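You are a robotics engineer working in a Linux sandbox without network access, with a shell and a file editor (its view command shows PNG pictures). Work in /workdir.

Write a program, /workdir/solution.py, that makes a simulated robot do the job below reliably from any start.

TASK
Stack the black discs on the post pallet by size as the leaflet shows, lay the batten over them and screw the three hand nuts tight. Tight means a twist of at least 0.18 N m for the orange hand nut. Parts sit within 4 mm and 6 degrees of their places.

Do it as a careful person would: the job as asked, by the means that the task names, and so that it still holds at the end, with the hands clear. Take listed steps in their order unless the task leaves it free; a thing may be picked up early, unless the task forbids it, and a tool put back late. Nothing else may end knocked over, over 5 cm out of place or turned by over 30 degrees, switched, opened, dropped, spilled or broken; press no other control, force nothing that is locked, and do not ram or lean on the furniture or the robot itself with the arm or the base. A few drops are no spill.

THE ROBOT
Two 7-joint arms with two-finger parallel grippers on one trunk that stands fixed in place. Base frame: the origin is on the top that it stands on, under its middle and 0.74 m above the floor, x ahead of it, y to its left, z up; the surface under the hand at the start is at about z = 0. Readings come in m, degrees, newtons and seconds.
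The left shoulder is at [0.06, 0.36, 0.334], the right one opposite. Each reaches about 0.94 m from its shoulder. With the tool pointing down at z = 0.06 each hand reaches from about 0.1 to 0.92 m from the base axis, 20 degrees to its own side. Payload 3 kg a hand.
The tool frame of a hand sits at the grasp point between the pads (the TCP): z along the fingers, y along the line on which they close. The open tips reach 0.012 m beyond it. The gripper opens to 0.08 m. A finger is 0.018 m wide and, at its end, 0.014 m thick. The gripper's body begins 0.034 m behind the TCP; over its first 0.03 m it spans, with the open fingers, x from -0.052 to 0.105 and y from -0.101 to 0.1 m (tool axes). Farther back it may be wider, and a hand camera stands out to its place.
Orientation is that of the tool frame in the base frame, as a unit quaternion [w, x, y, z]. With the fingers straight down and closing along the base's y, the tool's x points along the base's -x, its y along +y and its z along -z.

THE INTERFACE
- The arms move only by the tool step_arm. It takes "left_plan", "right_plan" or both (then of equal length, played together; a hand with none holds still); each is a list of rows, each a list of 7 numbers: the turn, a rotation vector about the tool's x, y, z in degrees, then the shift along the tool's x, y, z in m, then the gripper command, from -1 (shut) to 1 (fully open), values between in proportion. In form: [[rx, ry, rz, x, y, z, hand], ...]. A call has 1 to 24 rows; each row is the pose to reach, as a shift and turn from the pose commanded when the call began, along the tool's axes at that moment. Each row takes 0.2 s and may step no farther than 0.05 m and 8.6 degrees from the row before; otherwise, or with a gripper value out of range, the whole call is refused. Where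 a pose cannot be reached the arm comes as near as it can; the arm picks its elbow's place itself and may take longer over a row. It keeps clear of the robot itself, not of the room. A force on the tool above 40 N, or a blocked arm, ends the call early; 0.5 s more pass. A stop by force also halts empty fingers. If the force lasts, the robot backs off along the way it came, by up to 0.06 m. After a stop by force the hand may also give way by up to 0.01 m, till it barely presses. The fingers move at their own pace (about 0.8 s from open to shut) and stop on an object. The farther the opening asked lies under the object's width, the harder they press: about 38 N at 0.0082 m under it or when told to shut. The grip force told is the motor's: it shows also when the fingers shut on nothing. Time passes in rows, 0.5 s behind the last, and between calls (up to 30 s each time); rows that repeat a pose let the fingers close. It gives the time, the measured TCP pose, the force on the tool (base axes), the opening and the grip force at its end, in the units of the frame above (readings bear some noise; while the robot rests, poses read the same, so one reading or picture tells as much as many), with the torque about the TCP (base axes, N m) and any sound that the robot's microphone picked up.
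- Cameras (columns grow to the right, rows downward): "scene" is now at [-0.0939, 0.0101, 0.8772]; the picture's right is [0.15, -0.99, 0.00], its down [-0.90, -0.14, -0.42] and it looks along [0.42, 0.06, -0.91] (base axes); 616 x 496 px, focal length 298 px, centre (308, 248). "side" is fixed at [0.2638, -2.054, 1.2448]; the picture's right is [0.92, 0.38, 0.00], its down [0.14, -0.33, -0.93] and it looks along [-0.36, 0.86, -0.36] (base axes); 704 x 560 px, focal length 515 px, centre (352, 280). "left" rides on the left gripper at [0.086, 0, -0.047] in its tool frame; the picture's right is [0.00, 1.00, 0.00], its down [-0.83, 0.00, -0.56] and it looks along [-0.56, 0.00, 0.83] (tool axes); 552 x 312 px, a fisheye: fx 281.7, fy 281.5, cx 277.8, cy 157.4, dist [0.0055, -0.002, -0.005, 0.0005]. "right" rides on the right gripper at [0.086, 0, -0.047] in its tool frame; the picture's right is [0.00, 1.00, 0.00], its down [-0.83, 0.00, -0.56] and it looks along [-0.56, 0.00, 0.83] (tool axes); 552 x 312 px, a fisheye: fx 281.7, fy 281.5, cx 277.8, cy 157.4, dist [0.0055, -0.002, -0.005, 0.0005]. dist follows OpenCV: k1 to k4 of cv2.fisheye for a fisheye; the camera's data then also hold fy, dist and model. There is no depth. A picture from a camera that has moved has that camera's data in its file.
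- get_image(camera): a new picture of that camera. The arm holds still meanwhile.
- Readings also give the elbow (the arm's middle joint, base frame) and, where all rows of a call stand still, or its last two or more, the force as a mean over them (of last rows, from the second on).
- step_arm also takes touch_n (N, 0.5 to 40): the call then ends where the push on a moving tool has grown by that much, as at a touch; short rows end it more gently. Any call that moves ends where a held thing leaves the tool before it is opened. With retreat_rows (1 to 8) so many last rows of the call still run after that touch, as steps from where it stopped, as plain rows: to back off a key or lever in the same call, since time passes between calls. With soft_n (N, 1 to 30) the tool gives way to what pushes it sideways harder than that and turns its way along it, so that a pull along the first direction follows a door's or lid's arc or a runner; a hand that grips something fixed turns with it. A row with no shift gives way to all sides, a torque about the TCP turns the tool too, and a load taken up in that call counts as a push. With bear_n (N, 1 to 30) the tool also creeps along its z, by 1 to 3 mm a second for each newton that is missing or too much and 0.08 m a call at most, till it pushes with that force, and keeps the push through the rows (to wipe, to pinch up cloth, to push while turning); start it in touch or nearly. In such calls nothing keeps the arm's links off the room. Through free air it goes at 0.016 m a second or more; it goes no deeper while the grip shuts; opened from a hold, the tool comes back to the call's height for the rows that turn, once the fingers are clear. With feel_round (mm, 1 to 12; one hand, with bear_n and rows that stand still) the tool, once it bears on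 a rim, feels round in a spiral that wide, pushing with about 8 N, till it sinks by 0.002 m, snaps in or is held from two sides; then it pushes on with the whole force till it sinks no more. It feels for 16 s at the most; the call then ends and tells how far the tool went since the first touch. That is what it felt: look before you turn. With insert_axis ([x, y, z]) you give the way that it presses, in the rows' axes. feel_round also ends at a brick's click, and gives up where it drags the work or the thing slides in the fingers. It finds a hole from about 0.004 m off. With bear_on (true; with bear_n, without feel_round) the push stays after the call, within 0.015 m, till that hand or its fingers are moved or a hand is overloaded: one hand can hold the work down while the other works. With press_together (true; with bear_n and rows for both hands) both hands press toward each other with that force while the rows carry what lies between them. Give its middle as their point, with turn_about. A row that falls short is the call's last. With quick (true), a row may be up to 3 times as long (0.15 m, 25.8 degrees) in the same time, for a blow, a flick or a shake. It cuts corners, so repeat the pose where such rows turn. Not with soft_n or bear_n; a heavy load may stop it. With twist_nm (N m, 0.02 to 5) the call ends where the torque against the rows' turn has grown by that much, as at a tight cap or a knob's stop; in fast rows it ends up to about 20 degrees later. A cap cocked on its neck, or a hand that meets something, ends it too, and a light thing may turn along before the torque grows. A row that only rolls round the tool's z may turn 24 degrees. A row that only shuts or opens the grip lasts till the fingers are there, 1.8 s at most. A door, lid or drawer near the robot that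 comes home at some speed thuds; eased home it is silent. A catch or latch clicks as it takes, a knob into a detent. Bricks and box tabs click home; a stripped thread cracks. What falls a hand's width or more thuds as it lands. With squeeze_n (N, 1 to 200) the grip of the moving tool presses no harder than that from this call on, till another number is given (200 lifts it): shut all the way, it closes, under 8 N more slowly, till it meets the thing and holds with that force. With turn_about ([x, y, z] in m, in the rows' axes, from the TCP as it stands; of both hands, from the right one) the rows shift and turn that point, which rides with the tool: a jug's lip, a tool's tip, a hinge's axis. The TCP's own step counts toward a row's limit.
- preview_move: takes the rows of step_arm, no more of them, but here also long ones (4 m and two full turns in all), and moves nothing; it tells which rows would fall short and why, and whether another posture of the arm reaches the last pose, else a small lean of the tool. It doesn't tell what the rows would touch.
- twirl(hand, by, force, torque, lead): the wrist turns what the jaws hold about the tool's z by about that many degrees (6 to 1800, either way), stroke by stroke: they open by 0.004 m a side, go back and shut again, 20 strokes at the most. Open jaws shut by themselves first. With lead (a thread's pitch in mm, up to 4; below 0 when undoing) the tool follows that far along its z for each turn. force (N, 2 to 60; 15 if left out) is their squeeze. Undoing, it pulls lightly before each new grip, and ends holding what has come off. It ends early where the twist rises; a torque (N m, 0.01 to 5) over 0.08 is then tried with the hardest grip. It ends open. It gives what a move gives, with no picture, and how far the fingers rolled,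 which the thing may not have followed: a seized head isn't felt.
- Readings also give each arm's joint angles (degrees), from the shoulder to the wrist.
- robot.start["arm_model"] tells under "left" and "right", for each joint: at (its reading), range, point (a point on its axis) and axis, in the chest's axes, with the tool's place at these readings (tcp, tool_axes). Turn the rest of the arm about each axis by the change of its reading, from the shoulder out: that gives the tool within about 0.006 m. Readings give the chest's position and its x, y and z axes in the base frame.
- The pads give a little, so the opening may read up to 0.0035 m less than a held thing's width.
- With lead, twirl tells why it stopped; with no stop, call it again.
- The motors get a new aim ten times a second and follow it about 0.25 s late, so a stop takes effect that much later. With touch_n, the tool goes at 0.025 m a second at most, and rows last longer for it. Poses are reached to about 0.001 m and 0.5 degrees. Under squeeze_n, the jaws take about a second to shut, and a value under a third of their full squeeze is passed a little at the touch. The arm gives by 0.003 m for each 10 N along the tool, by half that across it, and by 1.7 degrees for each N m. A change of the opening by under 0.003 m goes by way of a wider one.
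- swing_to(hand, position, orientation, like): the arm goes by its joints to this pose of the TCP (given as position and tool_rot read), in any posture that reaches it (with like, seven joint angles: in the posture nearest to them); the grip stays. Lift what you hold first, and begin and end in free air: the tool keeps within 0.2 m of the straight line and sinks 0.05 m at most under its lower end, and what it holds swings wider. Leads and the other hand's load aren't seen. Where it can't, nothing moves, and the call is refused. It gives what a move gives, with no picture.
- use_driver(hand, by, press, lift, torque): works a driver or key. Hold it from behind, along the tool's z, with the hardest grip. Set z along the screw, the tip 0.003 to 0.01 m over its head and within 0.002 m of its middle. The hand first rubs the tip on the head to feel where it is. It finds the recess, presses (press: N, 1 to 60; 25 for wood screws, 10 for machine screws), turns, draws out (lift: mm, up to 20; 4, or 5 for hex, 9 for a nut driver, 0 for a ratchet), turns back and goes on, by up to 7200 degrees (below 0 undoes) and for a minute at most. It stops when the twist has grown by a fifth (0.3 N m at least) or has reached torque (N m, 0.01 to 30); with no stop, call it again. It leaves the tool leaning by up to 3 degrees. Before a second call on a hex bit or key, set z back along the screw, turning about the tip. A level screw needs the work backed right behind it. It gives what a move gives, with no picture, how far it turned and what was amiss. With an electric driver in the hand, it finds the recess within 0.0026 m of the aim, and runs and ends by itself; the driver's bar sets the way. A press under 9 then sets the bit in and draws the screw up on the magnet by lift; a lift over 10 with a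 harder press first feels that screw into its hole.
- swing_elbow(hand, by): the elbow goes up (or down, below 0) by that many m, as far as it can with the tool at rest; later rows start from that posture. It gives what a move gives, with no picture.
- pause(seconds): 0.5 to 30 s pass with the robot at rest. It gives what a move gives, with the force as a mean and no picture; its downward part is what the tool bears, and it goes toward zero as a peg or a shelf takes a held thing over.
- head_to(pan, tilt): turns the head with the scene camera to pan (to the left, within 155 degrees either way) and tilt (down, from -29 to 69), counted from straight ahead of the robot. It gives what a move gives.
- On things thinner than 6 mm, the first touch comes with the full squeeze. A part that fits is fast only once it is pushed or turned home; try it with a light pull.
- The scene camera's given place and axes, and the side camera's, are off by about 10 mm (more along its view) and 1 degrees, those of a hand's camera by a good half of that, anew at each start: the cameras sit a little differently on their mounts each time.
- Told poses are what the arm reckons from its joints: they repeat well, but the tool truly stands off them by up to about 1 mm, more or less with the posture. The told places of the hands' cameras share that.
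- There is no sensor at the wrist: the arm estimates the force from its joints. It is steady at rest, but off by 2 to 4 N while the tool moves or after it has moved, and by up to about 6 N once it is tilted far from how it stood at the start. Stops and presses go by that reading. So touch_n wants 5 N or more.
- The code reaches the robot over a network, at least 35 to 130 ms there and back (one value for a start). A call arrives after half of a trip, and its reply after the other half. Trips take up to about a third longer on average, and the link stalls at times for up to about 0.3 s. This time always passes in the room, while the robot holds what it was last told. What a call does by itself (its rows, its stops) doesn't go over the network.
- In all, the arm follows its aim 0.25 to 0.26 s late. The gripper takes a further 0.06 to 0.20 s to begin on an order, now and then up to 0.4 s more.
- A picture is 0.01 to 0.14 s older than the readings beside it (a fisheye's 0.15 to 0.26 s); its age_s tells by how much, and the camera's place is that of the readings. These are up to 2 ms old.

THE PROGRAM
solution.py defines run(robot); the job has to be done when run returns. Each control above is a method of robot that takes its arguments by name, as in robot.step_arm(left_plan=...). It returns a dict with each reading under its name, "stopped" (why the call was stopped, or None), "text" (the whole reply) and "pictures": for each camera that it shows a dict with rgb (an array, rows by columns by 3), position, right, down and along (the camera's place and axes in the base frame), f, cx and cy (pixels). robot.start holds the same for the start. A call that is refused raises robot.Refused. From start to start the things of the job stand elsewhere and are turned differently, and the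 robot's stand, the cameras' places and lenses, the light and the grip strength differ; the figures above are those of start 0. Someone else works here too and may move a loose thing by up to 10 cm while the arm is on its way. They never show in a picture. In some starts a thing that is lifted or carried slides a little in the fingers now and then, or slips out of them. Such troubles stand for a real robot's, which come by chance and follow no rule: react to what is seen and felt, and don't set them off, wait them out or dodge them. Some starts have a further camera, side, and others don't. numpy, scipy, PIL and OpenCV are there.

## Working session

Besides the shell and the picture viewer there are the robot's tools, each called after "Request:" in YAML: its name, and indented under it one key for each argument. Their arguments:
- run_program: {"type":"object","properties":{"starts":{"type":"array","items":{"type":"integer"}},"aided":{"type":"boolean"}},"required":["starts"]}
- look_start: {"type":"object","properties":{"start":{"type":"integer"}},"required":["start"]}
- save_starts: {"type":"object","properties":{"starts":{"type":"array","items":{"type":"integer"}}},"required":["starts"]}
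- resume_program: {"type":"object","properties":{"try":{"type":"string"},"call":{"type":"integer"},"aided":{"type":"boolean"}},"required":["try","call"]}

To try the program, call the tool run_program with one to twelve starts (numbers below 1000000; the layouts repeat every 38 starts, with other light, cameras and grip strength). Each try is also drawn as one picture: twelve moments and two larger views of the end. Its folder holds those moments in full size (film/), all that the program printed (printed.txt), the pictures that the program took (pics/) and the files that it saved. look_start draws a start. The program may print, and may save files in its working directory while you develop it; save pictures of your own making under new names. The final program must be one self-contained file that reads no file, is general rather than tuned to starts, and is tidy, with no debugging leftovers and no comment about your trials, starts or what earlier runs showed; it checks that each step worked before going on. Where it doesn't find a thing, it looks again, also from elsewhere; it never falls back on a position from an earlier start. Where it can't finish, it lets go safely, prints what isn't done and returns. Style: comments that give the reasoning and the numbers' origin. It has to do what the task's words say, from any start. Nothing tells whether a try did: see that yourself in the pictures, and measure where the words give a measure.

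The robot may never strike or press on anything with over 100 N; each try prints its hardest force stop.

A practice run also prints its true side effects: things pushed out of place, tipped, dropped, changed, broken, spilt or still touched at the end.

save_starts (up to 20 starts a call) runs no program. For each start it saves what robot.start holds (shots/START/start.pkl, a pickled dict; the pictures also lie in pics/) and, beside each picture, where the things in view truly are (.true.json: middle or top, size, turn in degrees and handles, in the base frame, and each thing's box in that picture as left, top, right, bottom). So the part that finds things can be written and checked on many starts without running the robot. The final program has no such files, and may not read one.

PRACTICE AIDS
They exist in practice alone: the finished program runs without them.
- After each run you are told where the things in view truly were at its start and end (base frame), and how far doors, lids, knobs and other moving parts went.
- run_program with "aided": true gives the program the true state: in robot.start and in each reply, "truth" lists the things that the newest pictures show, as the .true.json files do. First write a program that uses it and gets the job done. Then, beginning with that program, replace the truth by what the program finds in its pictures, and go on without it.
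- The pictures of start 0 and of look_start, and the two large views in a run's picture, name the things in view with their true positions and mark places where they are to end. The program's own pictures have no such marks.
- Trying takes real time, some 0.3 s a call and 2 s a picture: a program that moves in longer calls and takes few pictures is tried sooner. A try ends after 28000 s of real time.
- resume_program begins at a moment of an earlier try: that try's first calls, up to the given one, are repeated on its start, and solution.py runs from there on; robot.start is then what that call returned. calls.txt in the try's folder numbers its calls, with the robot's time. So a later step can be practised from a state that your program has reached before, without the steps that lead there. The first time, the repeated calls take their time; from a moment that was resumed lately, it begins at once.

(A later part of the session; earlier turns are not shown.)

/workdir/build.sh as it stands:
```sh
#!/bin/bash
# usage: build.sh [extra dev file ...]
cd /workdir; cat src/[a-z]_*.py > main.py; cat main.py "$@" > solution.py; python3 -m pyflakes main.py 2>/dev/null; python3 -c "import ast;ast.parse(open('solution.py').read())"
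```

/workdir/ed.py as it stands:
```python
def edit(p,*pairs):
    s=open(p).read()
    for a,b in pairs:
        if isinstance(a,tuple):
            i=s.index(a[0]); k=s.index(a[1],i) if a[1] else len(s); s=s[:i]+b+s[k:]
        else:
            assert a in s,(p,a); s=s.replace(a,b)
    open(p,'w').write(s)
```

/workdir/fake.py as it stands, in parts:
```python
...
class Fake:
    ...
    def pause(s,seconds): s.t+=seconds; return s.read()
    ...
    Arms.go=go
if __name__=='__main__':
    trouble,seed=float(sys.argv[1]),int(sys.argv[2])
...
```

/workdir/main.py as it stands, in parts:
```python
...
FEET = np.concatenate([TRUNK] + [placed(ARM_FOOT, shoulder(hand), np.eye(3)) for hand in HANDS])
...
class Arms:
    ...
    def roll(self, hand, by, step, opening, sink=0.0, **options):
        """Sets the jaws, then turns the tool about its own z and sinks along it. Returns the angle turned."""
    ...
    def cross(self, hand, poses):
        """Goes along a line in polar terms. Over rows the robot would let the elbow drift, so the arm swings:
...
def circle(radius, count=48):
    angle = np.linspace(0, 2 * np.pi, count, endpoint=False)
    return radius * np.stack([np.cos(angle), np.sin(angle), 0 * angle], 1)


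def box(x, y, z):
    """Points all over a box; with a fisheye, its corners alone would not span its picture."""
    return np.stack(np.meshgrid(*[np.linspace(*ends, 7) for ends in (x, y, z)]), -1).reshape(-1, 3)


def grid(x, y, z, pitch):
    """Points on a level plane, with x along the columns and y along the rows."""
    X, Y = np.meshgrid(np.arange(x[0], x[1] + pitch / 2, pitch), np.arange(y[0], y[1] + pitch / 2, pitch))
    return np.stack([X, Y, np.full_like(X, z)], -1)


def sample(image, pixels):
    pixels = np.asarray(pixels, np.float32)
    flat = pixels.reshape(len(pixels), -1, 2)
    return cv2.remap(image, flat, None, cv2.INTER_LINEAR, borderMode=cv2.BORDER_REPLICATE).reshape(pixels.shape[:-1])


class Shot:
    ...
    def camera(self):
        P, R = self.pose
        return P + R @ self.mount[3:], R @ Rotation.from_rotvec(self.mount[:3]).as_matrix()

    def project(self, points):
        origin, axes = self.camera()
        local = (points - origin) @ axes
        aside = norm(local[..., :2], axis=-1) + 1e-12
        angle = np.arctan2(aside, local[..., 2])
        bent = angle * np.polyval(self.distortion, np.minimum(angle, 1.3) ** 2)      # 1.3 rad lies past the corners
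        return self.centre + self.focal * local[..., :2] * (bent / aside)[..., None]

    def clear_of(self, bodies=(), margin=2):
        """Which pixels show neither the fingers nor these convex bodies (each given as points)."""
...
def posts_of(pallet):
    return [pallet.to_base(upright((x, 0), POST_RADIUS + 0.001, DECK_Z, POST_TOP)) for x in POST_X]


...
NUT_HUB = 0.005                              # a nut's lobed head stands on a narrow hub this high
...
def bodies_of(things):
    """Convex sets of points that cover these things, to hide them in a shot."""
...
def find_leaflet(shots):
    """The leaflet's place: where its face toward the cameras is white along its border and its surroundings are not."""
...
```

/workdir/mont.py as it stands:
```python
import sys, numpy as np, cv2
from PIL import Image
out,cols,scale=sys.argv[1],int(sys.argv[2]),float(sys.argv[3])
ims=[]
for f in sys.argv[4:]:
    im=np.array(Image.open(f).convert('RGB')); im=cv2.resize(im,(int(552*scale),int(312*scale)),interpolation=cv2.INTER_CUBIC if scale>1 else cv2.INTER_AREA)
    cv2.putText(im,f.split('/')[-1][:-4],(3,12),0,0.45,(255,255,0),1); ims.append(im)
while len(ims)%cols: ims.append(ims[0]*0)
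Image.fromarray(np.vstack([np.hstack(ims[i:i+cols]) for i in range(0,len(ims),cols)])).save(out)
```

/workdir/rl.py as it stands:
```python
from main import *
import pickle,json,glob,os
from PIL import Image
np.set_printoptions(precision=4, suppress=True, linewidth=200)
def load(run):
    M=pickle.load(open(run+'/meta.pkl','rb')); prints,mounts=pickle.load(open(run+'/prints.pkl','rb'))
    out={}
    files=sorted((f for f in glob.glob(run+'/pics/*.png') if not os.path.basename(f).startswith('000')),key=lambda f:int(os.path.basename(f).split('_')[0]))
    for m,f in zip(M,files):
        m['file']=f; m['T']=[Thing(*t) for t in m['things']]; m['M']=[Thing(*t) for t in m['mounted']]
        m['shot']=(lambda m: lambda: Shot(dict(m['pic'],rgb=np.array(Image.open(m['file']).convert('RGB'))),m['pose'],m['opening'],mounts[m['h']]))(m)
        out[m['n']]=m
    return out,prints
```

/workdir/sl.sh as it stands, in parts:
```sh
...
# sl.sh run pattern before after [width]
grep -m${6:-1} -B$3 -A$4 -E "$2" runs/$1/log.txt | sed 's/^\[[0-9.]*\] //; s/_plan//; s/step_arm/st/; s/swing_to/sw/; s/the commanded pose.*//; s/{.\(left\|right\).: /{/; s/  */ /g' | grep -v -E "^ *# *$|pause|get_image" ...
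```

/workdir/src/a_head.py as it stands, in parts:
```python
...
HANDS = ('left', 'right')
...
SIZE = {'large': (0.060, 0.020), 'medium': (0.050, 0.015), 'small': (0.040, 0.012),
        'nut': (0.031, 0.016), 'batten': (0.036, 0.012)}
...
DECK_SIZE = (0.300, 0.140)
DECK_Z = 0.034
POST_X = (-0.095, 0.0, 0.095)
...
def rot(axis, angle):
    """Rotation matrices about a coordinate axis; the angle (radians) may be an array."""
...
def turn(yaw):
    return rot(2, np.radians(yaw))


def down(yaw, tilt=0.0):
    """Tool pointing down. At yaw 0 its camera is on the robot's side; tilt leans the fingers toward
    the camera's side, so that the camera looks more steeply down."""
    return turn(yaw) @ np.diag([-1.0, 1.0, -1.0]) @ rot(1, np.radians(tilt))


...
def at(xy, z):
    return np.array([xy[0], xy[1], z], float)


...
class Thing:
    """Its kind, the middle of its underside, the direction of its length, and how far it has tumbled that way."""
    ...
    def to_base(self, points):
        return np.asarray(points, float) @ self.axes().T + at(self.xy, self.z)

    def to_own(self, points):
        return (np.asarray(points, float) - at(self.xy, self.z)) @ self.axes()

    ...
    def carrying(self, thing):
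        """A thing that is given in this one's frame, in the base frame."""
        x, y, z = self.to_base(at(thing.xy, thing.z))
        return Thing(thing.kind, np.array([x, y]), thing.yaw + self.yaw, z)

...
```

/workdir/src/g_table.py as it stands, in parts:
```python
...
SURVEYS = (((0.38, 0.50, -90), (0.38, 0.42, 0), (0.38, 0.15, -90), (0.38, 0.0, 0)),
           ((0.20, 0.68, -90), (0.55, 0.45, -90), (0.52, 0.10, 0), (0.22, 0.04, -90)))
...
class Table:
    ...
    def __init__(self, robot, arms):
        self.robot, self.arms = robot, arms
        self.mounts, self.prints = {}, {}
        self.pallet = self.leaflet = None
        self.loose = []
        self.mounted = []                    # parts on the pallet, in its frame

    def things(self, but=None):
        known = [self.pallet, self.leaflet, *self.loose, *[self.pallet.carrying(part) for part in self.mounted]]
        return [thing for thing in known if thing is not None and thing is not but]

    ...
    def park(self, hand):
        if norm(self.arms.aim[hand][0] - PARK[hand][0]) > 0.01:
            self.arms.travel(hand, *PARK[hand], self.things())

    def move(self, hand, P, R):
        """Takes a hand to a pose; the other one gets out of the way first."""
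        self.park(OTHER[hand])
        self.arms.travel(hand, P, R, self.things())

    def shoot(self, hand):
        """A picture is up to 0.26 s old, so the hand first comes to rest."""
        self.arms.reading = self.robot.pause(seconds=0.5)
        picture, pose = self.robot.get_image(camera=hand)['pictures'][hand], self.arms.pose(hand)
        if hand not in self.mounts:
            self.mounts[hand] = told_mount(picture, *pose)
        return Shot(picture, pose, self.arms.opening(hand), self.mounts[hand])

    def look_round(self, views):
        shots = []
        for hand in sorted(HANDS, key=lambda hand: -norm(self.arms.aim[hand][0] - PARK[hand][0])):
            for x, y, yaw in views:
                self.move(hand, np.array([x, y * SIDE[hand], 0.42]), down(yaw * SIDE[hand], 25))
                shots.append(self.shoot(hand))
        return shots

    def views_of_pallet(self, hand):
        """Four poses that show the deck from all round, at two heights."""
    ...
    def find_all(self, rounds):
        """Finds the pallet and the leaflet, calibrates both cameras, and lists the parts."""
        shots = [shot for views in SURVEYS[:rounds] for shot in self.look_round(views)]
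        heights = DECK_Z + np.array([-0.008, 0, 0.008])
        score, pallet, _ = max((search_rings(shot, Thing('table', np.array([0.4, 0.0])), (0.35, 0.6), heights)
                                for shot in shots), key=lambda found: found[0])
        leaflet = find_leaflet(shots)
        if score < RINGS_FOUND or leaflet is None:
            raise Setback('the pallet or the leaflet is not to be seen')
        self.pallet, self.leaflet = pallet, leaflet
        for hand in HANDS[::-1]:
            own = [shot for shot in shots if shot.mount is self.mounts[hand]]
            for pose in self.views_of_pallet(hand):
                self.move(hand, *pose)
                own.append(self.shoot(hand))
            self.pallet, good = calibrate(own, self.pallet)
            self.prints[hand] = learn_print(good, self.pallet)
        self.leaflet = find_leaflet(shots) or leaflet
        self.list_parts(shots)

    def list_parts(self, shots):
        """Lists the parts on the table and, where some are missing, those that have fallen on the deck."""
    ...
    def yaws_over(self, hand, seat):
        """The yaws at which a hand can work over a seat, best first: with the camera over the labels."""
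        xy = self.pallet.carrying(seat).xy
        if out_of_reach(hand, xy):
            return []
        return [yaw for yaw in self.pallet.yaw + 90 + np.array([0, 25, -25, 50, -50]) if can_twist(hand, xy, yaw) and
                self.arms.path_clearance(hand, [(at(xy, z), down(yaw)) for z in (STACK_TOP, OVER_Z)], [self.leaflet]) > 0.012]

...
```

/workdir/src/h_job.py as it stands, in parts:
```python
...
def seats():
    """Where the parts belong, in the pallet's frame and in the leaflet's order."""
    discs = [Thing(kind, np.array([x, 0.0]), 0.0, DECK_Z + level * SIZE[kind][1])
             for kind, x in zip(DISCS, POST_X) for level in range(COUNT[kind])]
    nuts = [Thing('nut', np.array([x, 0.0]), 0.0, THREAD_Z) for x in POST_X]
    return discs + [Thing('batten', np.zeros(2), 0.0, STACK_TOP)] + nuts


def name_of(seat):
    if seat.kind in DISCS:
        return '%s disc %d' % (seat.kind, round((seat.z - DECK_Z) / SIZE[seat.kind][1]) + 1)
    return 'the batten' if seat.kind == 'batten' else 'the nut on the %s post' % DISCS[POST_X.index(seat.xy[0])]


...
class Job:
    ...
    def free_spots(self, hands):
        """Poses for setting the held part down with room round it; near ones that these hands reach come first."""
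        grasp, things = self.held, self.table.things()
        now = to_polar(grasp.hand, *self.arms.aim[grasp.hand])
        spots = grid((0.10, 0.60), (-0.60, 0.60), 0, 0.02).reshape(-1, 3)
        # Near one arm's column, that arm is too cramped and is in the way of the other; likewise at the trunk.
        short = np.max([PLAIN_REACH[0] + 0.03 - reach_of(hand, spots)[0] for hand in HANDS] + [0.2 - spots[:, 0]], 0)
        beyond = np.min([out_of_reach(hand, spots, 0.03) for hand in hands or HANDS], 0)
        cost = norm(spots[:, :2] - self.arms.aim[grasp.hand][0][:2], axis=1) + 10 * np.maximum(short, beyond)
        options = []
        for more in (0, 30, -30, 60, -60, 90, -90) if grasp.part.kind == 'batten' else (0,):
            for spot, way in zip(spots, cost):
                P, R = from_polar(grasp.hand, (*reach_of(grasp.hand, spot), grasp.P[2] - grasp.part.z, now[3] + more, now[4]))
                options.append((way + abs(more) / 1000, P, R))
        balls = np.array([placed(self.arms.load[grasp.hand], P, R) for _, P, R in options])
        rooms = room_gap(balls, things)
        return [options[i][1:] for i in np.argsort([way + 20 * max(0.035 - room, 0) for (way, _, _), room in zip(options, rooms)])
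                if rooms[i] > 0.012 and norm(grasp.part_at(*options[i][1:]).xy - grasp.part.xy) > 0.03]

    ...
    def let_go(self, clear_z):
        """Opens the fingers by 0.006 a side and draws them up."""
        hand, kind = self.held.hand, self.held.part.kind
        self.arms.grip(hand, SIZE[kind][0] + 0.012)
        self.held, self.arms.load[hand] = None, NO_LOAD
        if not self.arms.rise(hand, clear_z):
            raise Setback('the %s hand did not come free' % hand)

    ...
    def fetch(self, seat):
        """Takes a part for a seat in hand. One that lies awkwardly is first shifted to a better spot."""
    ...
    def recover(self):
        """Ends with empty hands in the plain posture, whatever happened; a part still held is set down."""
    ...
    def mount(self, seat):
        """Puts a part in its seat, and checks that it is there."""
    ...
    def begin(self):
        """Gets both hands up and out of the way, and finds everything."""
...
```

```bash
cd /workdir && python3 - <<'E'
from rl import *
M,_=load('runs/027_start12')
ns=[n for n in sorted(M) if n>500][:24]; print(ns)
for n in ns:
    T=M[n]['truth']
    print(n,M[n]['h'],M[n]['pose'][0],[ (t) for t in T if abs(t.get('tilt_deg',t.get('tilt',0)) or 0)>10][:1] if n<540 else '')
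print(M[ns[3]]['truth'][:3])
E
```

```text
[511, 524, 528, 531, 534, 537, 544, 547, 550, 553, 557, 560, 563, 566, 572, 575, 578, 581, 588, 608, 615, 628, 637, 658]
511 right [0.4006 0.2397 0.0587] []
524 right [0.2799 0.2001 0.19  ] [{'name': 'medium black disc', 'centre': [0.362, 0.208, 0.025], 'size': [0.05, 0.05, 0.015], 'yaw': 90.0, 'tilt': 90, 'foot_top_z': [-0.002, 0.052]}]
528 right [ 0.3802 -0.5     0.42  ] [{'name': 'medium black disc', 'centre': [0.362, 0.208, 0.025], 'size': [0.05, 0.05, 0.015], 'yaw': 90.0, 'tilt': 90, 'foot_top_z': [-0.002, 0.052]}]
531 right [ 0.3804 -0.4203  0.4196] [{'name': 'medium black disc', 'centre': [0.362, 0.208, 0.025], 'size': [0.05, 0.05, 0.015], 'yaw': 90.0, 'tilt': 90, 'foot_top_z': [-0.002, 0.052]}]
534 right [ 0.38   -0.15    0.4201] [{'name': 'medium black disc', 'centre': [0.362, 0.208, 0.025], 'size': [0.05, 0.05, 0.015], 'yaw': 90.0, 'tilt': 90, 'foot_top_z': [-0.002, 0.052]}]
537 right [ 0.3799 -0.0003  0.4199] [{'name': 'medium black disc', 'centre': [0.362, 0.208, 0.025], 'size': [0.05, 0.05, 0.015], 'yaw': 90.0, 'tilt': 90, 'foot_top_z': [-0.002, 0.052]}]
544 left [0.3808 0.5006 0.4201] 
547 left [0.3805 0.4204 0.4194] 
550 left [0.3809 0.15   0.4188] 
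553 left [0.3819 0.0001 0.4181] 
557 left [0.2003 0.6802 0.4201] 
560 left [0.5502 0.4506 0.4197] 
563 left [0.5212 0.1    0.4188] 
566 left [0.2216 0.0403 0.4183] 
572 right [ 0.1997 -0.6803  0.4199] 
575 right [ 0.55   -0.4498  0.4201] 
578 right [ 0.5202 -0.1     0.4201] 
581 right [ 0.2203 -0.04    0.4196] 
588 left [ 0.2098 -0.1811  0.0567] 
608 right [ 0.2367 -0.0581  0.0578] 
615 right [0.2768 0.2004 0.1881] 
628 right [0.2799 0.1997 0.19  ] 
637 left [0.3747 0.6653 0.0594] 
658 right [ 0.259  -0.0212  0.056 ] 
[{'name': 'post pallet', 'centre': [0.28, 0.2, 0.062], 'size': [0.3, 0.14, 0.124], 'yaw': -90.0, 'tilt': 0, 'foot_top_z': [0.0, 0.124]}, {'name': 'large black disc', 'centre': [0.281, 0.295, 0.064], 'size': [0.06, 0.06, 0.02], 'yaw': 107.0, 'tilt': 0, 'foot_top_z': [0.054, 0.074]}, {'name': 'large black disc', 'centre': [0.281, 0.295, 0.044], 'size': [0.06, 0.06, 0.02], 'yaw': -137.0, 'tilt': 0, 'foot_top_z': [0.034, 0.054]}]
```

```bash
cd /workdir && python3 - <<'E'
from ed import edit
edit('src/g_table.py',
("        self.loose = []\n","        self.span = None                     # the least and greatest y at which there surely is table\n        self.loose = []\n"),
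("        self.leaflet = find_leaflet(shots) or leaflet\n        self.list_parts(shots)\n","        self.leaflet = find_leaflet(shots) or leaflet\n        self.list_parts(shots)\n        self.span = np.percentile([thing.xy[1] for thing in self.things()], (0, 100))\n"))
edit('src/h_job.py',
("grid((0.10, 0.60), (-0.60, 0.60), 0, 0.02)","grid((0.10, 0.60), self.table.span.clip(-0.6, 0.6), 0, 0.02)"))
E
cat > dev_drop.py <<'E'


def _run(robot):
    job = Job(robot); job.begin(); t, a = job.table, job.arms
    rng = np.random.default_rng(int(abs(t.pallet.xy[0]) * 1e5))
    keep = {'large': rng.integers(0, 3), 'medium': rng.integers(0, 3), 'small': rng.integers(0, 4), 'batten': 0, 'nut': 0}
    for seat in seats():
        try:
            if sum(p.kind == seat.kind for p in t.mounted) < keep[seat.kind]:
                job.mount(seat); continue
            if seat.kind == 'batten' and rng.random() < 0.5: continue
            job.fetch(seat); h = job.held.hand
            xy = t.pallet.carrying(seat).xy + rng.choice([0.004, 0.008, 0.015, 0.03, 0.05, 0.07]) * turn(rng.uniform(0, 360))[:2, 0]
            t.move(h, at(xy, rng.choice([0.16, 0.19])), down(t.yaws_over(h, seat)[0]))
            job.let_go(0.16); robot.pause(seconds=2); t.shoot(h)
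        except (Setback, robot.Refused) as e:
            print(name_of(seat), e)
            try: job.recover()
            except Setback: pass
    for views in SURVEYS: t.look_round(views)
    for h in HANDS:
        for pose in t.views_of_pallet(h):
            try: t.move(h, *pose); t.shoot(h)
            except Setback as e: print(e)
    for h in HANDS: t.park(h)
E
./build.sh dev_log.py dev_run.py dev_drop.py
```

```text
(no output)
```

Request:
run_program:
  starts: [1,4,10,14,20,30]
  aided: true

```text
start 1: the program ran to its end; ended at 800 s after 489 calls; force stops 0; side effects: none; picture: runs/030_start1/film.png
truly, at the start (base frame, m): post pallet middle [0.365, -0.002, 0.062], turned -85.0 degrees; large black disc middle [0.127, 0.227, 0.01], turned -127.0 degrees; large black disc middle [0.395, -0.278, 0.01], turned 71.0 degrees; large black disc middle [0.52, 0.164, 0.01], turned -96.0 degrees; medium black disc middle [0.29, -0.225, 0.008], turned -122.0 degrees; medium black disc middle [0.427, 0.234, 0.008], turned 37.0 degrees; medium black disc middle [0.522, -0.326, 0.008], turned -167.0 degrees; small black disc middle [0.291, 0.282, 0.006], turned 150.0 degrees; small black disc middle [0.311, -0.346, 0.006], turned 3.0 degrees; small black disc middle [0.528, -0.161, 0.006], turned -104.0 degrees; small black disc middle [0.399, 0.367, 0.006], turned -97.0 degrees; small black disc middle [0.519, -0.487, 0.006], turned -172.0 degrees; clamp batten middle [0.139, 0.005, 0.006], turned 84.0 degrees; orange hand nut middle [0.207, -0.161, 0.008], turned 75.0 degrees; orange hand nut middle [0.086, -0.186, 0.008], turned -60.0 degrees; orange hand nut middle [0.268, 0.201, 0.008], turned 143.0 degrees
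truly, at the end (base frame, m): post pallet middle [0.365, -0.002, 0.062], turned -85.0 degrees; large black disc middle [0.547, 0.148, 0.01], turned 165.0 degrees; large black disc middle [0.357, 0.093, 0.044], turned 91.0 degrees; large black disc middle [0.499, 0.204, 0.01], turned -79.0 degrees; medium black disc middle [0.364, -0.001, 0.057], turned -130.0 degrees; medium black disc middle [0.365, -0.003, 0.042], turned 12.0 degrees; medium black disc middle [0.327, -0.077, 0.042], turned 65.0 degrees; medium black disc middle [0.389, 0.069, 0.055], turned -26.0 degrees; small black disc middle [0.312, 0.367, 0.006], turned 147.0 degrees; small black disc middle [0.373, -0.097, 0.04], turned 22.0 degrees; small black disc middle [0.432, -0.047, 0.04], turned 2.0 degrees; small black disc middle [0.373, -0.097, 0.052], turned -152.0 degrees; small black disc middle [0.393, -0.038, 0.047], turned 41.0 degrees; clamp batten middle [0.139, 0.005, 0.006], turned 84.0 degrees; orange hand nut middle [0.386, 0.033, 0.049], turned 108.0 degrees; orange hand nut middle [0.31, -0.07, 0.057], turned -85.0 degrees
small disc 5 it is no longer where it was

start 4: the program ran to its end; ended at 618 s after 397 calls; force stops 0; side effects: dp medium was dropped, not set down; dp medium was dropped, not set down; dp medium was dropped, not set down; dp large was dropped, not set down; picture: runs/030_start4/film.png
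truly, at the start (base frame, m): post pallet middle [0.376, 0.121, 0.062], turned -90.0 degrees; large black disc middle [0.288, 0.502, 0.01], turned -113.0 degrees; large black disc middle [0.391, -0.137, 0.01], turned -148.0 degrees; large black disc middle [0.473, 0.352, 0.01], turned 171.0 degrees; medium black disc middle [0.168, -0.175, 0.008], turned 21.0 degrees; medium black disc middle [0.392, 0.331, 0.008], turned 163.0 degrees; medium black disc middle [0.543, -0.235, 0.008], turned 25.0 degrees; medium black disc middle [0.396, 0.559, 0.008], turned 110.0 degrees; small black disc middle [0.371, 0.431, 0.006], turned 110.0 degrees; small black disc middle [0.387, -0.225, 0.006], turned -126.0 degrees; small black disc middle [0.492, -0.147, 0.006], turned -167.0 degrees; small black disc middle [0.573, 0.422, 0.006], turned -19.0 degrees; small black disc middle [0.239, -0.261, 0.006], turned -68.0 degrees; clamp batten middle [0.227, 0.167, 0.006], turned -73.0 degrees; orange hand nut middle [0.253, -0.076, 0.008], turned 35.0 degrees; orange hand nut middle [0.313, -0.093, 0.008], turned 155.0 degrees
truly, at the end (base frame, m): post pallet middle [0.375, 0.122, 0.062], turned -90.0 degrees; large black disc middle [0.288, 0.502, 0.01], turned -113.0 degrees; large black disc middle [0.424, -0.087, 0.01], turned -146.0 degrees; large black disc middle [0.415, 0.19, 0.044], turned -9.0 degrees; medium black disc middle [0.335, 0.177, 0.042], turned 81.0 degrees; medium black disc middle [0.479, 0.104, 0.024], turned -66.0 degrees; medium black disc middle [0.496, 0.135, 0.025], turned 95.0 degrees; medium black disc middle [0.376, 0.122, 0.042], turned 28.0 degrees; small black disc middle [0.438, 0.046, 0.04], turned 155.0 degrees; small black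 disc middle [0.376, 0.026, 0.052], turned -80.0 degrees; small black disc middle [0.376, 0.027, 0.04], turned -137.0 degrees; small black disc middle [0.376, 0.027, 0.064], turned -64.0 degrees; small black disc middle [0.483, 0.067, 0.019], turned -49.0 degrees; clamp batten middle [0.227, 0.167, 0.006], turned -73.0 degrees; orange hand nut middle [0.356, 0.309, 0.008], turned 82.0 degrees; orange hand nut middle [0.317, 0.067, 0.042], turned -142.0 degrees
large disc 2 it is no longer where it was
large disc 3 it is no longer where it was

start 10: the program ran to its end; ended at 734 s after 471 calls; force stops 0; side effects: dp large was dropped, not set down; dp large was dropped, not set down; dp medium was dropped, not set down; dp medium was dropped, not set down; dp large was dropped, not set down; picture: runs/030_start10/film.png
truly, at the start (base frame, m): post pallet middle [0.402, -0.179, 0.062], turned -88.0 degrees; large black disc middle [0.13, 0.053, 0.01], turned -93.0 degrees; large black disc middle [0.35, -0.388, 0.01], turned 14.0 degrees; large black disc middle [0.461, 0.063, 0.01], turned 126.0 degrees; medium black disc middle [0.187, -0.457, 0.008], turned -68.0 degrees; medium black disc middle [0.27, 0.018, 0.008], turned -172.0 degrees; medium black disc middle [0.454, -0.56, 0.008], turned -58.0 degrees; medium black disc middle [0.291, 0.275, 0.008], turned 130.0 degrees; small black disc middle [0.277, 0.131, 0.006], turned -96.0 degrees; small black disc middle [0.321, -0.538, 0.006], turned 165.0 degrees; small black disc middle [0.475, -0.37, 0.006], turned 3.0 degrees; small black disc middle [0.476, 0.173, 0.006], turned -101.0 degrees; small black disc middle [0.203, -0.646, 0.006], turned -116.0 degrees; clamp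 batten middle [0.26, -0.226, 0.006], turned -92.0 degrees; orange hand nut middle [0.161, -0.255, 0.008], turned 163.0 degrees; orange hand nut middle [0.259, -0.462, 0.008], turned -162.0 degrees
truly, at the end (base frame, m): post pallet middle [0.402, -0.179, 0.062], turned -88.0 degrees; large black disc middle [0.513, -0.109, 0.01], turned 163.0 degrees; large black disc middle [0.45, -0.123, 0.044], turned 66.0 degrees; large black disc middle [0.383, -0.037, 0.044], turned 99.0 degrees; medium black disc middle [0.447, -0.233, 0.042], turned -3.0 degrees; medium black disc middle [0.527, -0.249, 0.008], turned -146.0 degrees; medium black disc middle [0.402, -0.179, 0.057], turned 5.0 degrees; medium black disc middle [0.402, -0.179, 0.042], turned 87.0 degrees; small black disc middle [0.489, -0.243, 0.014], turned 14.0 degrees; small black disc middle [0.406, -0.274, 0.04], turned -132.0 degrees; small black disc middle [0.384, -0.295, 0.052], turned -134.0 degrees; small black disc middle [0.382, -0.318, 0.04], turned -132.0 degrees; small black disc middle [0.436, -0.235, 0.055], turned -21.0 degrees; clamp batten middle [0.26, -0.226, 0.006], turned -92.0 degrees; orange hand nut middle [0.471, -0.489, 0.008], turned 172.0 degrees; orange hand nut middle [0.381, -0.128, 0.042], turned -86.0 degrees

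start 14: the program ran to its end; ended at 744 s after 467 calls; force stops 0; side effects: none; picture: runs/030_start14/film.png
truly, at the start (base frame, m): post pallet middle [0.38, 0.003, 0.062], turned -94.0 degrees; large black disc middle [0.204, 0.388, 0.01], turned -57.0 degrees; large black disc middle [0.386, -0.216, 0.01], turned -7.0 degrees; large black disc middle [0.477, 0.235, 0.01], turned 150.0 degrees; medium black disc middle [0.269, -0.338, 0.008], turned 137.0 degrees; medium black disc middle [0.339, 0.225, 0.008], turned 100.0 degrees; medium black disc middle [0.507, -0.273, 0.008], turned -76.0 degrees; medium black disc middle [0.393, 0.415, 0.008], turned -82.0 degrees; small black disc middle [0.389, 0.31, 0.006], turned 17.0 degrees; small black disc middle [0.383, -0.331, 0.006], turned -37.0 degrees; small black disc middle [0.509, -0.192, 0.006], turned -138.0 degrees; small black disc middle [0.505, 0.37, 0.006], turned 162.0 degrees; small black disc middle [0.582, -0.345, 0.006], turned 57.0 degrees; clamp batten middle [0.242, 0.088, 0.006], turned -94.0 degrees; orange hand nut middle [0.15, -0.057, 0.008], turned -170.0 degrees; orange hand nut middle [0.242, -0.105, 0.008], turned -76.0 degrees
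truly, at the end (base frame, m): post pallet middle [0.38, 0.003, 0.062], turned -94.0 degrees; large black disc middle [0.508, 0.19, 0.01], turned -77.0 degrees; large black disc middle [0.388, 0.098, 0.064], turned 49.0 degrees; large black disc middle [0.388, 0.098, 0.044], turned 116.0 degrees; medium black disc middle [0.381, 0.003, 0.042], turned 162.0 degrees; medium black disc middle [0.416, 0.04, 0.042], turned 36.0 degrees; medium black disc middle [0.431, -0.008, 0.042], turned -38.0 degrees; medium black disc middle [0.38, 0.004, 0.057], turned -146.0 degrees; small black disc middle [0.374, -0.091, 0.052], turned -2.0 degrees; small black disc middle [0.374, -0.091, 0.04], turned 4.0 degrees; small black disc middle [0.36, -0.215, 0.006], turned -123.0 degrees; small black disc middle [0.386, -0.195, 0.013], turned 86.0 degrees; small black disc middle [0.373, -0.092, 0.064], turned 98.0 degrees; clamp batten middle [0.412, -0.054, 0.04], turned -15.0 degrees; orange hand nut middle [0.426, -0.023, 0.057], turned -99.0 degrees; orange hand nut middle [0.387, 0.123, 0.082], turned 58.0 degrees
large disc 3 it is no longer where it was

start 20: the program ran to its end; ended at 645 s after 401 calls; force stops 0; side effects: dp large was dropped, not set down; dp medium was dropped, not set down; dp large was dropped, not set down; dp medium was dropped, not set down; picture: runs/030_start20/film.png
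truly, at the start (base frame, m): post pallet middle [0.423, 0.015, 0.062], turned -91.0 degrees; large black disc middle [0.205, 0.332, 0.01], turned -171.0 degrees; large black disc middle [0.293, -0.162, 0.01], turned 91.0 degrees; large black disc middle [0.474, 0.242, 0.01], turned 114.0 degrees; medium black disc middle [0.318, -0.43, 0.008], turned -179.0 degrees; medium black disc middle [0.326, 0.258, 0.008], turned -159.0 degrees; medium black disc middle [0.541, -0.324, 0.008], turned -110.0 degrees; small black disc middle [0.364, 0.343, 0.006], turned -139.0 degrees; small black disc middle [0.371, -0.292, 0.006], turned 110.0 degrees; small black disc middle [0.392, -0.197, 0.006], turned -107.0 degrees; small black disc middle [0.483, 0.351, 0.006], turned -135.0 degrees; small black disc middle [0.284, -0.326, 0.006], turned -6.0 degrees; clamp batten middle [0.185, 0.017, 0.006], turned 63.0 degrees; orange hand nut middle [0.199, -0.221, 0.008], turned -144.0 degrees; orange hand nut middle [0.298, -0.238, 0.008], turned 73.0 degrees; leaflet middle [0.643, 0.048, 0.133], turned -88.0 degrees
truly, at the end (base frame, m): 
medium disc 3 it is no longer where it was
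medium disc 4 it is no longer where it was
small disc 1 it does not show on its post
small disc 3 the fingers met something on their way down
small disc 4 the fingers met something on their way down
small disc 5 the fingers met something on their way down

start 30: the program ran to its end; ended at 581 s after 368 calls; force stops 0; side effects: none; picture: runs/030_start30/film.png
truly, at the start (base frame, m): post pallet middle [0.425, 0.02, 0.062], turned 81.0 degrees; large black disc middle [0.236, 0.356, 0.01], turned 36.0 degrees; large black disc middle [0.218, -0.111, 0.01], turned 172.0 degrees; large black disc middle [0.442, 0.243, 0.01], turned -120.0 degrees; medium black disc middle [0.299, -0.241, 0.008], turned -145.0 degrees; medium black disc middle [0.32, 0.241, 0.008], turned -99.0 degrees; medium black disc middle [0.594, -0.344, 0.008], turned -61.0 degrees; medium black disc middle [0.387, 0.431, 0.008], turned 48.0 degrees; small black disc middle [0.429, 0.352, 0.006], turned 146.0 degrees; small black disc middle [0.505, -0.313, 0.006], turned -42.0 degrees; small black disc middle [0.478, -0.227, 0.006], turned -132.0 degrees; small black disc middle [0.547, 0.361, 0.006], turned -154.0 degrees; small black disc middle [0.34, -0.379, 0.006], turned 32.0 degrees; clamp batten middle [0.156, 0.143, 0.006], turned -166.0 degrees; orange hand nut middle [0.295, -0.174, 0.008], turned -178.0 degrees; orange hand nut middle [0.149, -0.25, 0.008], turned 106.0 degrees
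truly, at the end (base frame, m): post pallet middle [0.425, 0.021, 0.062], turned 81.0 degrees; large black disc middle [0.361, -0.09, 0.044], turned -2.0 degrees; large black disc middle [0.338, -0.15, 0.01], turned -62.0 degrees; large black disc middle [0.472, -0.218, 0.022], turned -139.0 degrees; medium black disc middle [0.425, 0.02, 0.057], turned -110.0 degrees; medium black disc middle [0.427, 0.089, 0.042], turned 118.0 degrees; medium black disc middle [0.546, 0.058, 0.024], turned -40.0 degrees; medium black disc middle [0.424, 0.021, 0.042], turned -6.0 degrees; small black disc middle [0.429, 0.352, 0.006], turned 146.0 degrees; small black disc middle [0.44, 0.114, 0.054], turned -8.0 degrees; small black disc middle [0.479, -0.228, 0.006], turned -134.0 degrees; small black disc middle [0.547, 0.361, 0.006], turned -154.0 degrees; small black disc middle [0.34, -0.379, 0.006], turned 32.0 degrees; clamp batten middle [0.156, 0.143, 0.006], turned -166.0 degrees; orange hand nut middle [0.274, -0.166, 0.008], turned 171.0 degrees; orange hand nut middle [0.149, -0.25, 0.008], turned 106.0 degrees
small disc 2 it is no longer where it was
small disc 3 it is no longer where it was
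small disc 4 it is no longer where it was
small disc 5 it is no longer where it was
the nut on the large post it is no longer where it was
the nut on the medium post it is no longer where it was
the nut on the small post it is no longer where it was
```

```bash
cd /workdir && cat > t31.py <<'E'
from rl import *
def final_truth(M,last=24):
    T=[]
    for n in sorted(M)[-last:]:
        for t in M[n]['truth'] or []:
            T=[u for u in T if not(u['name']==t['name'] and norm(np.subtract(u['centre'],t['centre']))<0.004)]+[t]
    return T
if __name__=='__main__':
  for s in (1,4,10,14,20,30):
    M,_=load('runs/030_start%d'%s); pal=M[max(M)]['T'][0]
    print('start',s,len(M))
    for t in final_truth(M):
        if 'pallet' in t['name'] or 'leaflet' in t['name']: continue
        own=pal.to_own(t['centre'])
        if 3<t['tilt']<177 or ('nut' in t['name'] and t['tilt']>90) or (t['centre'][2]>0.03 and min(norm(own[:2]-(x,0)) for x in POST_X)>0.004): print('  ',t['name'][:12],t['centre'],'own',own.round(3),'tilt',t['tilt'],t['foot_top_z'])
E
python3 t31.py
```

```text
start 1 77
   medium black [0.327, -0.077, 0.042] own [ 0.072 -0.043  0.042] tilt 180 [0.034, 0.049]
   medium black [0.389, 0.069, 0.055] own [-0.068  0.031  0.055] tilt 141 [0.03, 0.08]
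   small black  [0.432, -0.047, 0.04] own [0.051 0.064 0.04 ] tilt 180 [0.034, 0.046]
   small black  [0.393, -0.038, 0.047] own [0.039 0.026 0.047] tilt 157 [0.032, 0.062]
   orange hand  [0.386, 0.033, 0.049] own [-0.033  0.025  0.049] tilt 68 [0.028, 0.069]
   orange hand  [0.31, -0.07, 0.057] own [ 0.064 -0.06   0.057] tilt 0 [0.049, 0.065]
start 4 72
   large black  [0.415, 0.19, 0.044] own [-0.068  0.04   0.044] tilt 180 [0.034, 0.054]
   medium black [0.335, 0.177, 0.042] own [-0.055 -0.04   0.042] tilt 0 [0.034, 0.049]
   medium black [0.479, 0.104, 0.024] own [0.018 0.104 0.024] tilt 90 [-0.011, 0.06]
   medium black [0.496, 0.135, 0.025] own [-0.013  0.121  0.025] tilt 90 [-0.007, 0.057]
   small black  [0.438, 0.046, 0.04] own [0.076 0.062 0.04 ] tilt 180 [0.034, 0.046]
   small black  [0.483, 0.067, 0.019] own [0.055 0.108 0.019] tilt 90 [-0.005, 0.044]
   orange hand  [0.356, 0.309, 0.008] own [-0.187 -0.019  0.008] tilt 180 [0.0, 0.016]
   orange hand  [0.317, 0.067, 0.042] own [ 0.055 -0.058  0.042] tilt 0 [0.034, 0.05]
start 10 77
   orange hand  [0.441, -0.137, 0.062] own [-0.04   0.042  0.062] tilt 0 [0.054, 0.07]
   large black  [0.45, -0.123, 0.044] own [-0.054  0.051  0.044] tilt 180 [0.034, 0.054]
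   large black  [0.383, -0.037, 0.044] own [-0.142 -0.013  0.044] tilt 0 [0.034, 0.054]
   medium black [0.447, -0.233, 0.042] own [0.056 0.044 0.042] tilt 0 [0.034, 0.049]
   small black  [0.489, -0.243, 0.014] own [0.068 0.085 0.014] tilt 153 [-0.003, 0.032]
   small black  [0.384, -0.295, 0.052] own [ 0.116 -0.022  0.052] tilt 0 [0.046, 0.058]
   small black  [0.382, -0.318, 0.04] own [ 0.139 -0.024  0.04 ] tilt 0 [0.034, 0.046]
   small black  [0.436, -0.235, 0.055] own [0.058 0.033 0.055] tilt 0 [0.049, 0.061]
   orange hand  [0.471, -0.489, 0.008] own [0.313 0.058 0.008] tilt 180 [0.0, 0.016]
   orange hand  [0.381, -0.128, 0.042] own [-0.051 -0.018  0.042] tilt 180 [0.034, 0.05]
start 14 80
   medium black [0.416, 0.04, 0.042] own [-0.039  0.033  0.042] tilt 0 [0.034, 0.049]
   medium black [0.431, -0.008, 0.042] own [0.007 0.052 0.042] tilt 0 [0.034, 0.049]
   small black  [0.386, -0.195, 0.013] own [0.197 0.021 0.013] tilt 23 [-0.003, 0.029]
   clamp batten [0.412, -0.054, 0.04] own [0.055 0.037 0.04 ] tilt 180 [0.034, 0.046]
   orange hand  [0.426, -0.023, 0.057] own [0.023 0.048 0.057] tilt 0 [0.049, 0.065]
   orange hand  [0.387, 0.123, 0.082] own [-0.12  -0.002  0.082] tilt 180 [0.074, 0.09]
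start 20 69
start 30 67
   large black  [0.361, -0.09, 0.044] own [-0.119  0.045  0.044] tilt 0 [0.034, 0.054]
   medium black [0.427, 0.089, 0.042] own [0.068 0.009 0.042] tilt 180 [0.034, 0.049]
   medium black [0.546, 0.058, 0.024] own [ 0.057 -0.113  0.024] tilt 52 [-0.007, 0.056]
   small black  [0.44, 0.114, 0.054] own [0.095 0.001 0.054] tilt 13 [0.043, 0.065]
```

```bash
cd /workdir && python3 - <<'E'
from rl import *
fs=[]
for s,k in ((1,-1),(1,-6),(4,-1),(4,-6),(10,-2),(14,-3)):
    M,_=load('runs/030_start%d'%s); fs.append(M[sorted(M)[k]]['file'])
os.system('python3 mont.py /tmp/m.png 2 1.3 '+' '.join(fs))
E
```

```text
(no output)
```

View /tmp/m.png

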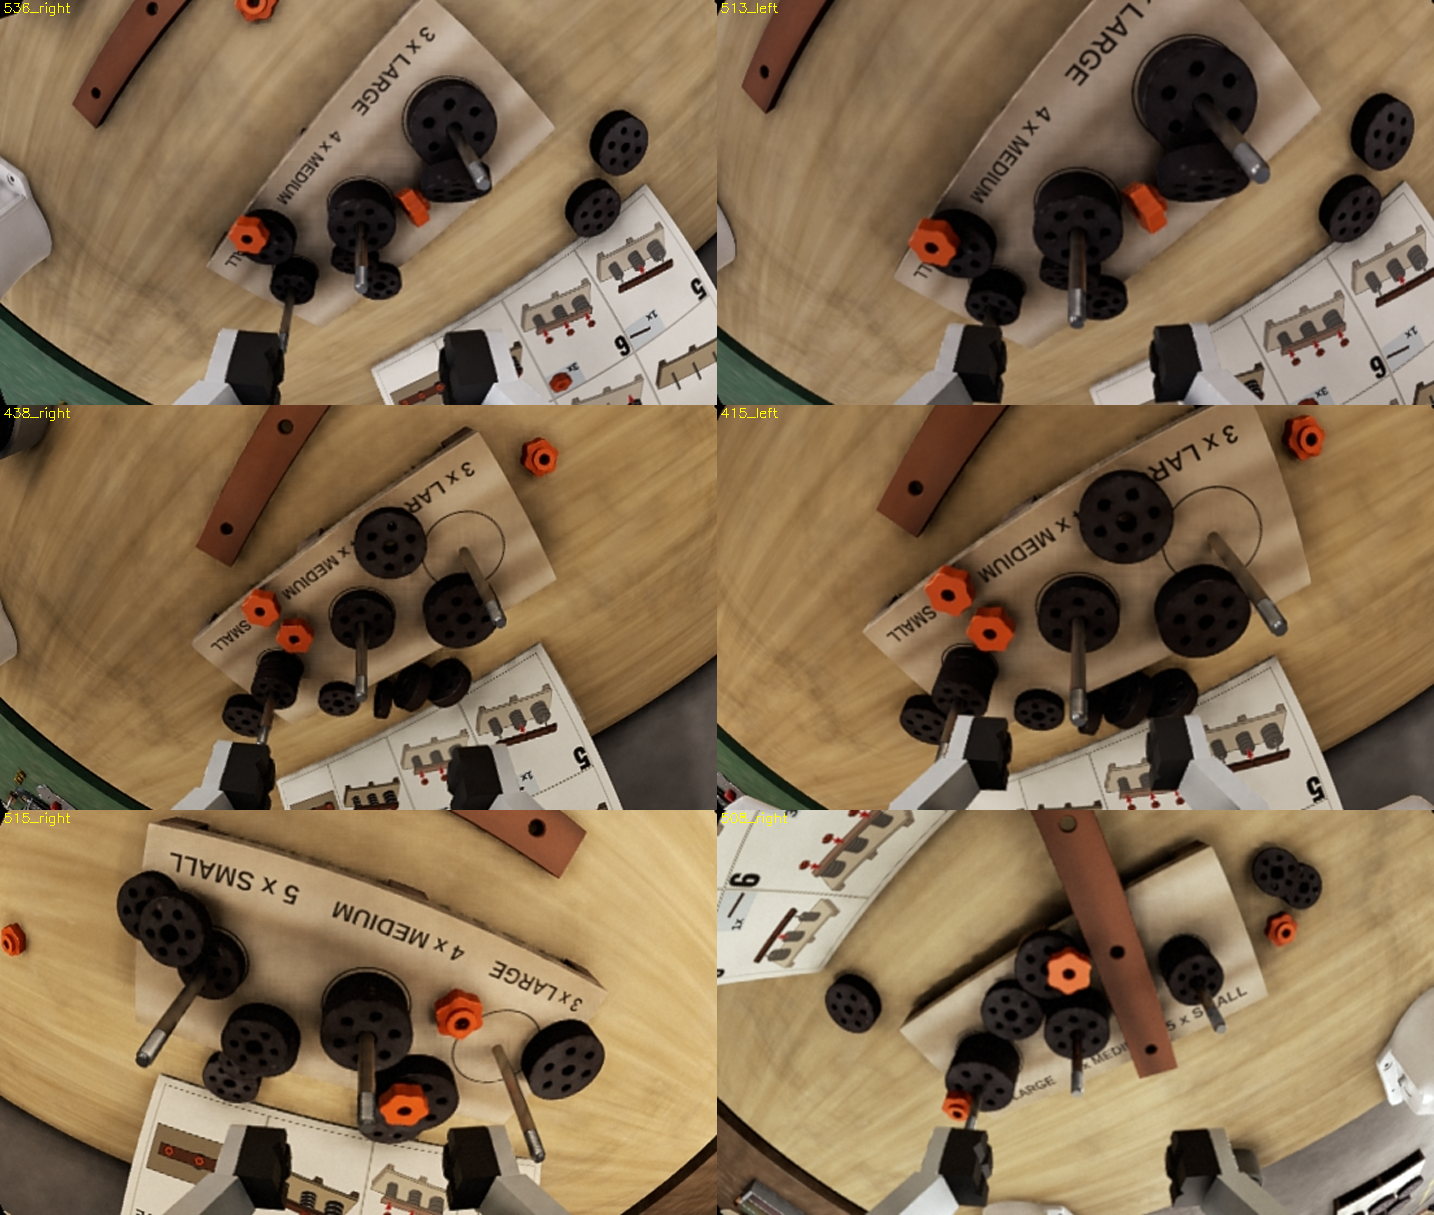

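```bash
cd /workdir && for r in runs/026* runs/027* runs/028* runs/029*; do grep -H -B1 -i -E "left the|slipped out|lost|no longer in" $r/log.txt | grep -v "^--" | grep -v "#" | sed -E 's/runs\///; s/\/log.txt//; s/\[[0-9.]+\] //' | cut -c1-200 ; done | head -70
```

```text
027_start12:89 193.6 step_arm r {'right_plan': 18} [ 0.217  -0.0139  0.1552] F [0.6, -1.9, 0.5] w 0.0 [  8 -16  63 159  28  32   1] stopped in row 6 (right hand): the held thing left the tool; the com
027_start12-400 843.2 step_arm r {'right_plan': 1, 'squeeze_n': 200} [ 0.2606 -0.0207  0.0199] F [0.4, -0.3, 1.5] w 0.0582 [-50 -42 125 146  80  34  50]  
027_start12:401 845.1 step_arm r {'right_plan': 2} [ 0.2605 -0.0206  0.062 ] F [0.1, 0.0, -1.3] w 0.0 [-42 -37 114 150  70  35  56] stopped in row 2 (right hand): the held thing left the tool; the com
027_start12:516 1074.8 step_arm r {'right_plan': 12} [0.2819 0.2    0.1901] F [0.1, -0.9, 0.1] w 0.0 [-56 -36 119 113  39  54  43] stopped in row 12 (right hand): the held thing left the tool; the com
027_start5-721 1414.7 step_arm r {'right_plan': 20} [ 0.4867 -0.2966  0.1808] F [0.6, 1.1, 0.2] w 0.0379 [-56 -11  66 149  17  36  18]  
027_start5:722 1415.9 step_arm r {'right_plan': 8} [ 0.4865 -0.247   0.1832] F [-0.1, 1.7, -0.7] w 0.0 [-54 -10  70 148  16  37  19] stopped in row 4 (right hand): the held thing left the tool; the co
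029_start12:386 696.6 step_arm r {'right_plan': 5} [0.3982 0.2401 0.1597] F [0.7, -1.2, 0.2] w 0.0 [60 35  1 94 -1 51 61] stopped in row 5 (right hand): the held thing left the tool; the commanded pos
029_start12-755 1280.3 swing_to l {} [0.4164 0.2844 0.34  ] F [-0.1, 0.8, -2.1] w 0.0288 [ -2   2  24 118 -17 113 -17]  
029_start12:756 1282.7 swing_to l {} [0.3087 0.0484 0.3399] F [-0.3, -1.2, 0.2] w 0.0 [ 56   7   5 111 -17 114 -18] stopped (left hand): the held thing left the tool; the commanded pose is now the mea
029_start5:405 622.3 step_arm r {'right_plan': 5} [ 0.5215 -0.258   0.1597] F [-0.6, 1.1, -1.0] w 0.0 [ 13   4   0 143   0  33 -32] stopped in row 5 (right hand): the held thing left the tool; the com
029_start5:853 1400.5 step_arm r {'right_plan': 5} [ 0.3193 -0.5987  0.1599] F [0.3, 2.5, -0.2] w 0.0 [-41 -14  -2 165  -1  29  33] stopped in row 5 (right hand): the held thing left the tool; the com
029_start54:116 186.6 step_arm l {'left_plan': 19} [0.3129 0.5375 0.065 ] F [1.0, -0.9, 2.4] w 0.0 [-18  15  -8 147 -18  56 -12] stopped in row 7 (left hand): the held thing left the tool; the command
029_start54-430 651.2 step_arm l {'left_plan': 5} [ 0.1514 -0.1276  0.1604] F [-0.1, -0.5, -0.4] w 0.0297 [ 75   7   5 138  -1  35  35]  
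029_start54:431 653.2 swing_to l {} [0.3853 0.1246 0.1881] F [-0.5, -1.1, -0.6] w 0.0 [ 36 -10   0 155   1  35  26] stopped (left hand): the held thing left the tool; the commanded pose is now the mea
029_start64:503 823.8 step_arm l {'left_plan': 18} [0.3142 0.1738 0.0754] F [0.9, 0.2, -1.6] w 0.0 [ 29   8   2 153  20  47  13] stopped in row 8 (left hand): the held thing left the tool; the command
029_start64-566 926.6 step_arm l {'left_plan': 5} [0.3592 0.1805 0.1599] F [0.1, 2.5, 0.0] w 0.0381 [ 28 -15   3 165   2  30  60]  
029_start64:567 928.5 swing_to l {} [0.3706 0.0086 0.1751] F [0.0, 0.5, -0.1] w 0.0 [ 44   2   4 143   0  36  63] stopped (left hand): the held thing left the tool; the commanded pose is now the measu
029_start74:353 514.9 step_arm l {'left_plan': 16} [0.3606 0.4522 0.1539] F [-0.3, 0.8, 0.7] w 0.0 [-18 -14  -3 163  12  43  30] stopped in row 9 (left hand): the held thing left the tool; the command
```

```bash
cd /workdir && cat > src/f_stray.py <<'E'


# ---------------------------------------------------------------------------------------------
# Finding a disc or nut that has fallen and stands on edge, leans or lies on top of something
# ---------------------------------------------------------------------------------------------

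STRAY_FOUND = 0.8                            # of the contrast below, which is 2 at best


def stray_evidence(shot, kind, things):
    """Sums along the picture's rows of: 1 where it has this kind's colour and no known thing explains that,
    -1 where it has not, and less where a known thing may hide the part."""
    if kind == 'nut':                         # redder than the table by 0.9; the batten is so by 0.4
        coloured = (shot.redness - np.median(shot.redness) - 0.6) / 0.1
        alike = bodies_of([thing for thing in things if thing.kind in ('nut', 'leaflet')])
    else:
        darkest, usual = np.percentile(shot.light, (1, 60))
        coloured = ((usual - shot.light) / (usual - darkest) - 0.55) / 0.1
        alike = bodies_of([thing for thing in things if thing.kind != 'pallet'])
        alike += [circle(ball[3]) @ rot(0, angle) + ball[:3] for ball in FEET[:0] for angle in (0,)]
        pallet = next(thing for thing in things if thing.kind == 'pallet')
        x, y = np.divide(DECK_SIZE, 2)
        sides = [((end, end), (-y, y)) for end in (-x, x)] + [((-x, x), (end, end)) for end in (-y, y)]
        eye = pallet.to_own(shot.camera()[0])
        facing = (eye[0] < -x, eye[0] > x, eye[1] < -y, eye[1] > y)
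        alike += posts_of(pallet) + [pallet.to_base(box(*side, (0, DECK_Z))) for side, seen in zip(sides, facing) if seen]
    weight = np.where(coloured > 0, shot.clear_of(alike, 1), 0.3 * shot.clear_of() + 0.7 * shot.clear_of(bodies_of(things), 1))
    return np.cumsum(coloured.clip(-1, 1) * weight, 1, dtype=np.float32)


def contrast(views, kind, middles, axes):
    """For trial poses of a disc or a nut's head: the evidence inside its silhouettes less that just round them."""
    radius, half = (0.0142, (SIZE[kind][1] - NUT_HUB) / 2) if kind == 'nut' else np.divide(SIZE[kind], 2)
    # Half of one rim, down the side, and back along the other rim.
    angle = np.radians([*range(0, 181, 20), 180])
    across, away, level = np.concatenate([sign * np.array([np.cos(angle), np.sin(angle), [1] * 10 + [0]]) for sign in (1, -1)], 1)
    total, areas = 0, 1e-6
    for shot, sums, seen in views:
        sight = middles - shot.camera()[0]
        facing = axes * -np.sign((axes * sight).sum(1, keepdims=True) + 1e-9)
        sideways = np.cross(sight, facing)
        sideways /= norm(sideways, axis=1, keepdims=True) + 1e-12
        outline = (radius * (across[:, None] * sideways[:, None] + away[:, None] * np.cross(facing, sideways)[:, None])
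                   + half * level[:, None] * facing[:, None])
        inner, centre = shot.project(middles[:, None] + outline), shot.project(middles[:, None])
        for pixels, weight in ((inner, 2), (centre + 1.41 * (inner - centre), -1)):
            # Green's theorem: the sum over a polygon is that of the row sums along its edge.
            onward = np.roll(pixels, -1, 1)
            rise, between = (onward - pixels)[..., 1], (onward + pixels) / 2 - (0.5, 0)
            total = total - weight * (sample(sums, between) * rise).sum(1)
            if weight > 0:
                areas = areas - (sample(seen, between) * rise).sum(1)
    return total, areas
E
cat > t32.py <<'E'
from rl import *
from t31 import final_truth
import sys
KIND={'large':'large','mediu':'medium','small':'small','clamp':'batten','orang':'nut'}
def case(s):
    M,_=load('runs/030_start%d'%s); ns=sorted(M)[-24:]; T=M[ns[-1]]['T']
    truth=[t for t in final_truth(M) if t['name'][:5] in KIND]
    return M,ns,T[:2],truth
def thing_of(t):
    k=KIND[t['name'][:5]]; return Thing(k,np.array(t['centre'][:2]),t['yaw'],t['centre'][2]-SIZE[k][1]/2)
if __name__=='__main__':
    M,ns,base,truth=case(int(sys.argv[1])); kind=sys.argv[2]
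    things=base+[thing_of(t) for t in truth if not 3<t['tilt']<177 and (kind!='nut' or 'nut' not in t['name'])]
    ims=[]
    for n in [ns[int(i)] for i in sys.argv[3:]]:
        sh=M[n]['shot'](); e=np.diff(stray_evidence(sh,kind,things),axis=1,prepend=0)
        ims.append(np.hstack([cv2.imread(M[n]['file']),cv2.cvtColor((127+127*e.clip(-1,1)).astype(np.uint8),cv2.COLOR_GRAY2BGR)]))
    cv2.imwrite('/tmp/m.png',np.vstack(ims))
E
./build.sh; python3 t32.py 4 medium 3 7 10 22
```

```text
(no output)
```

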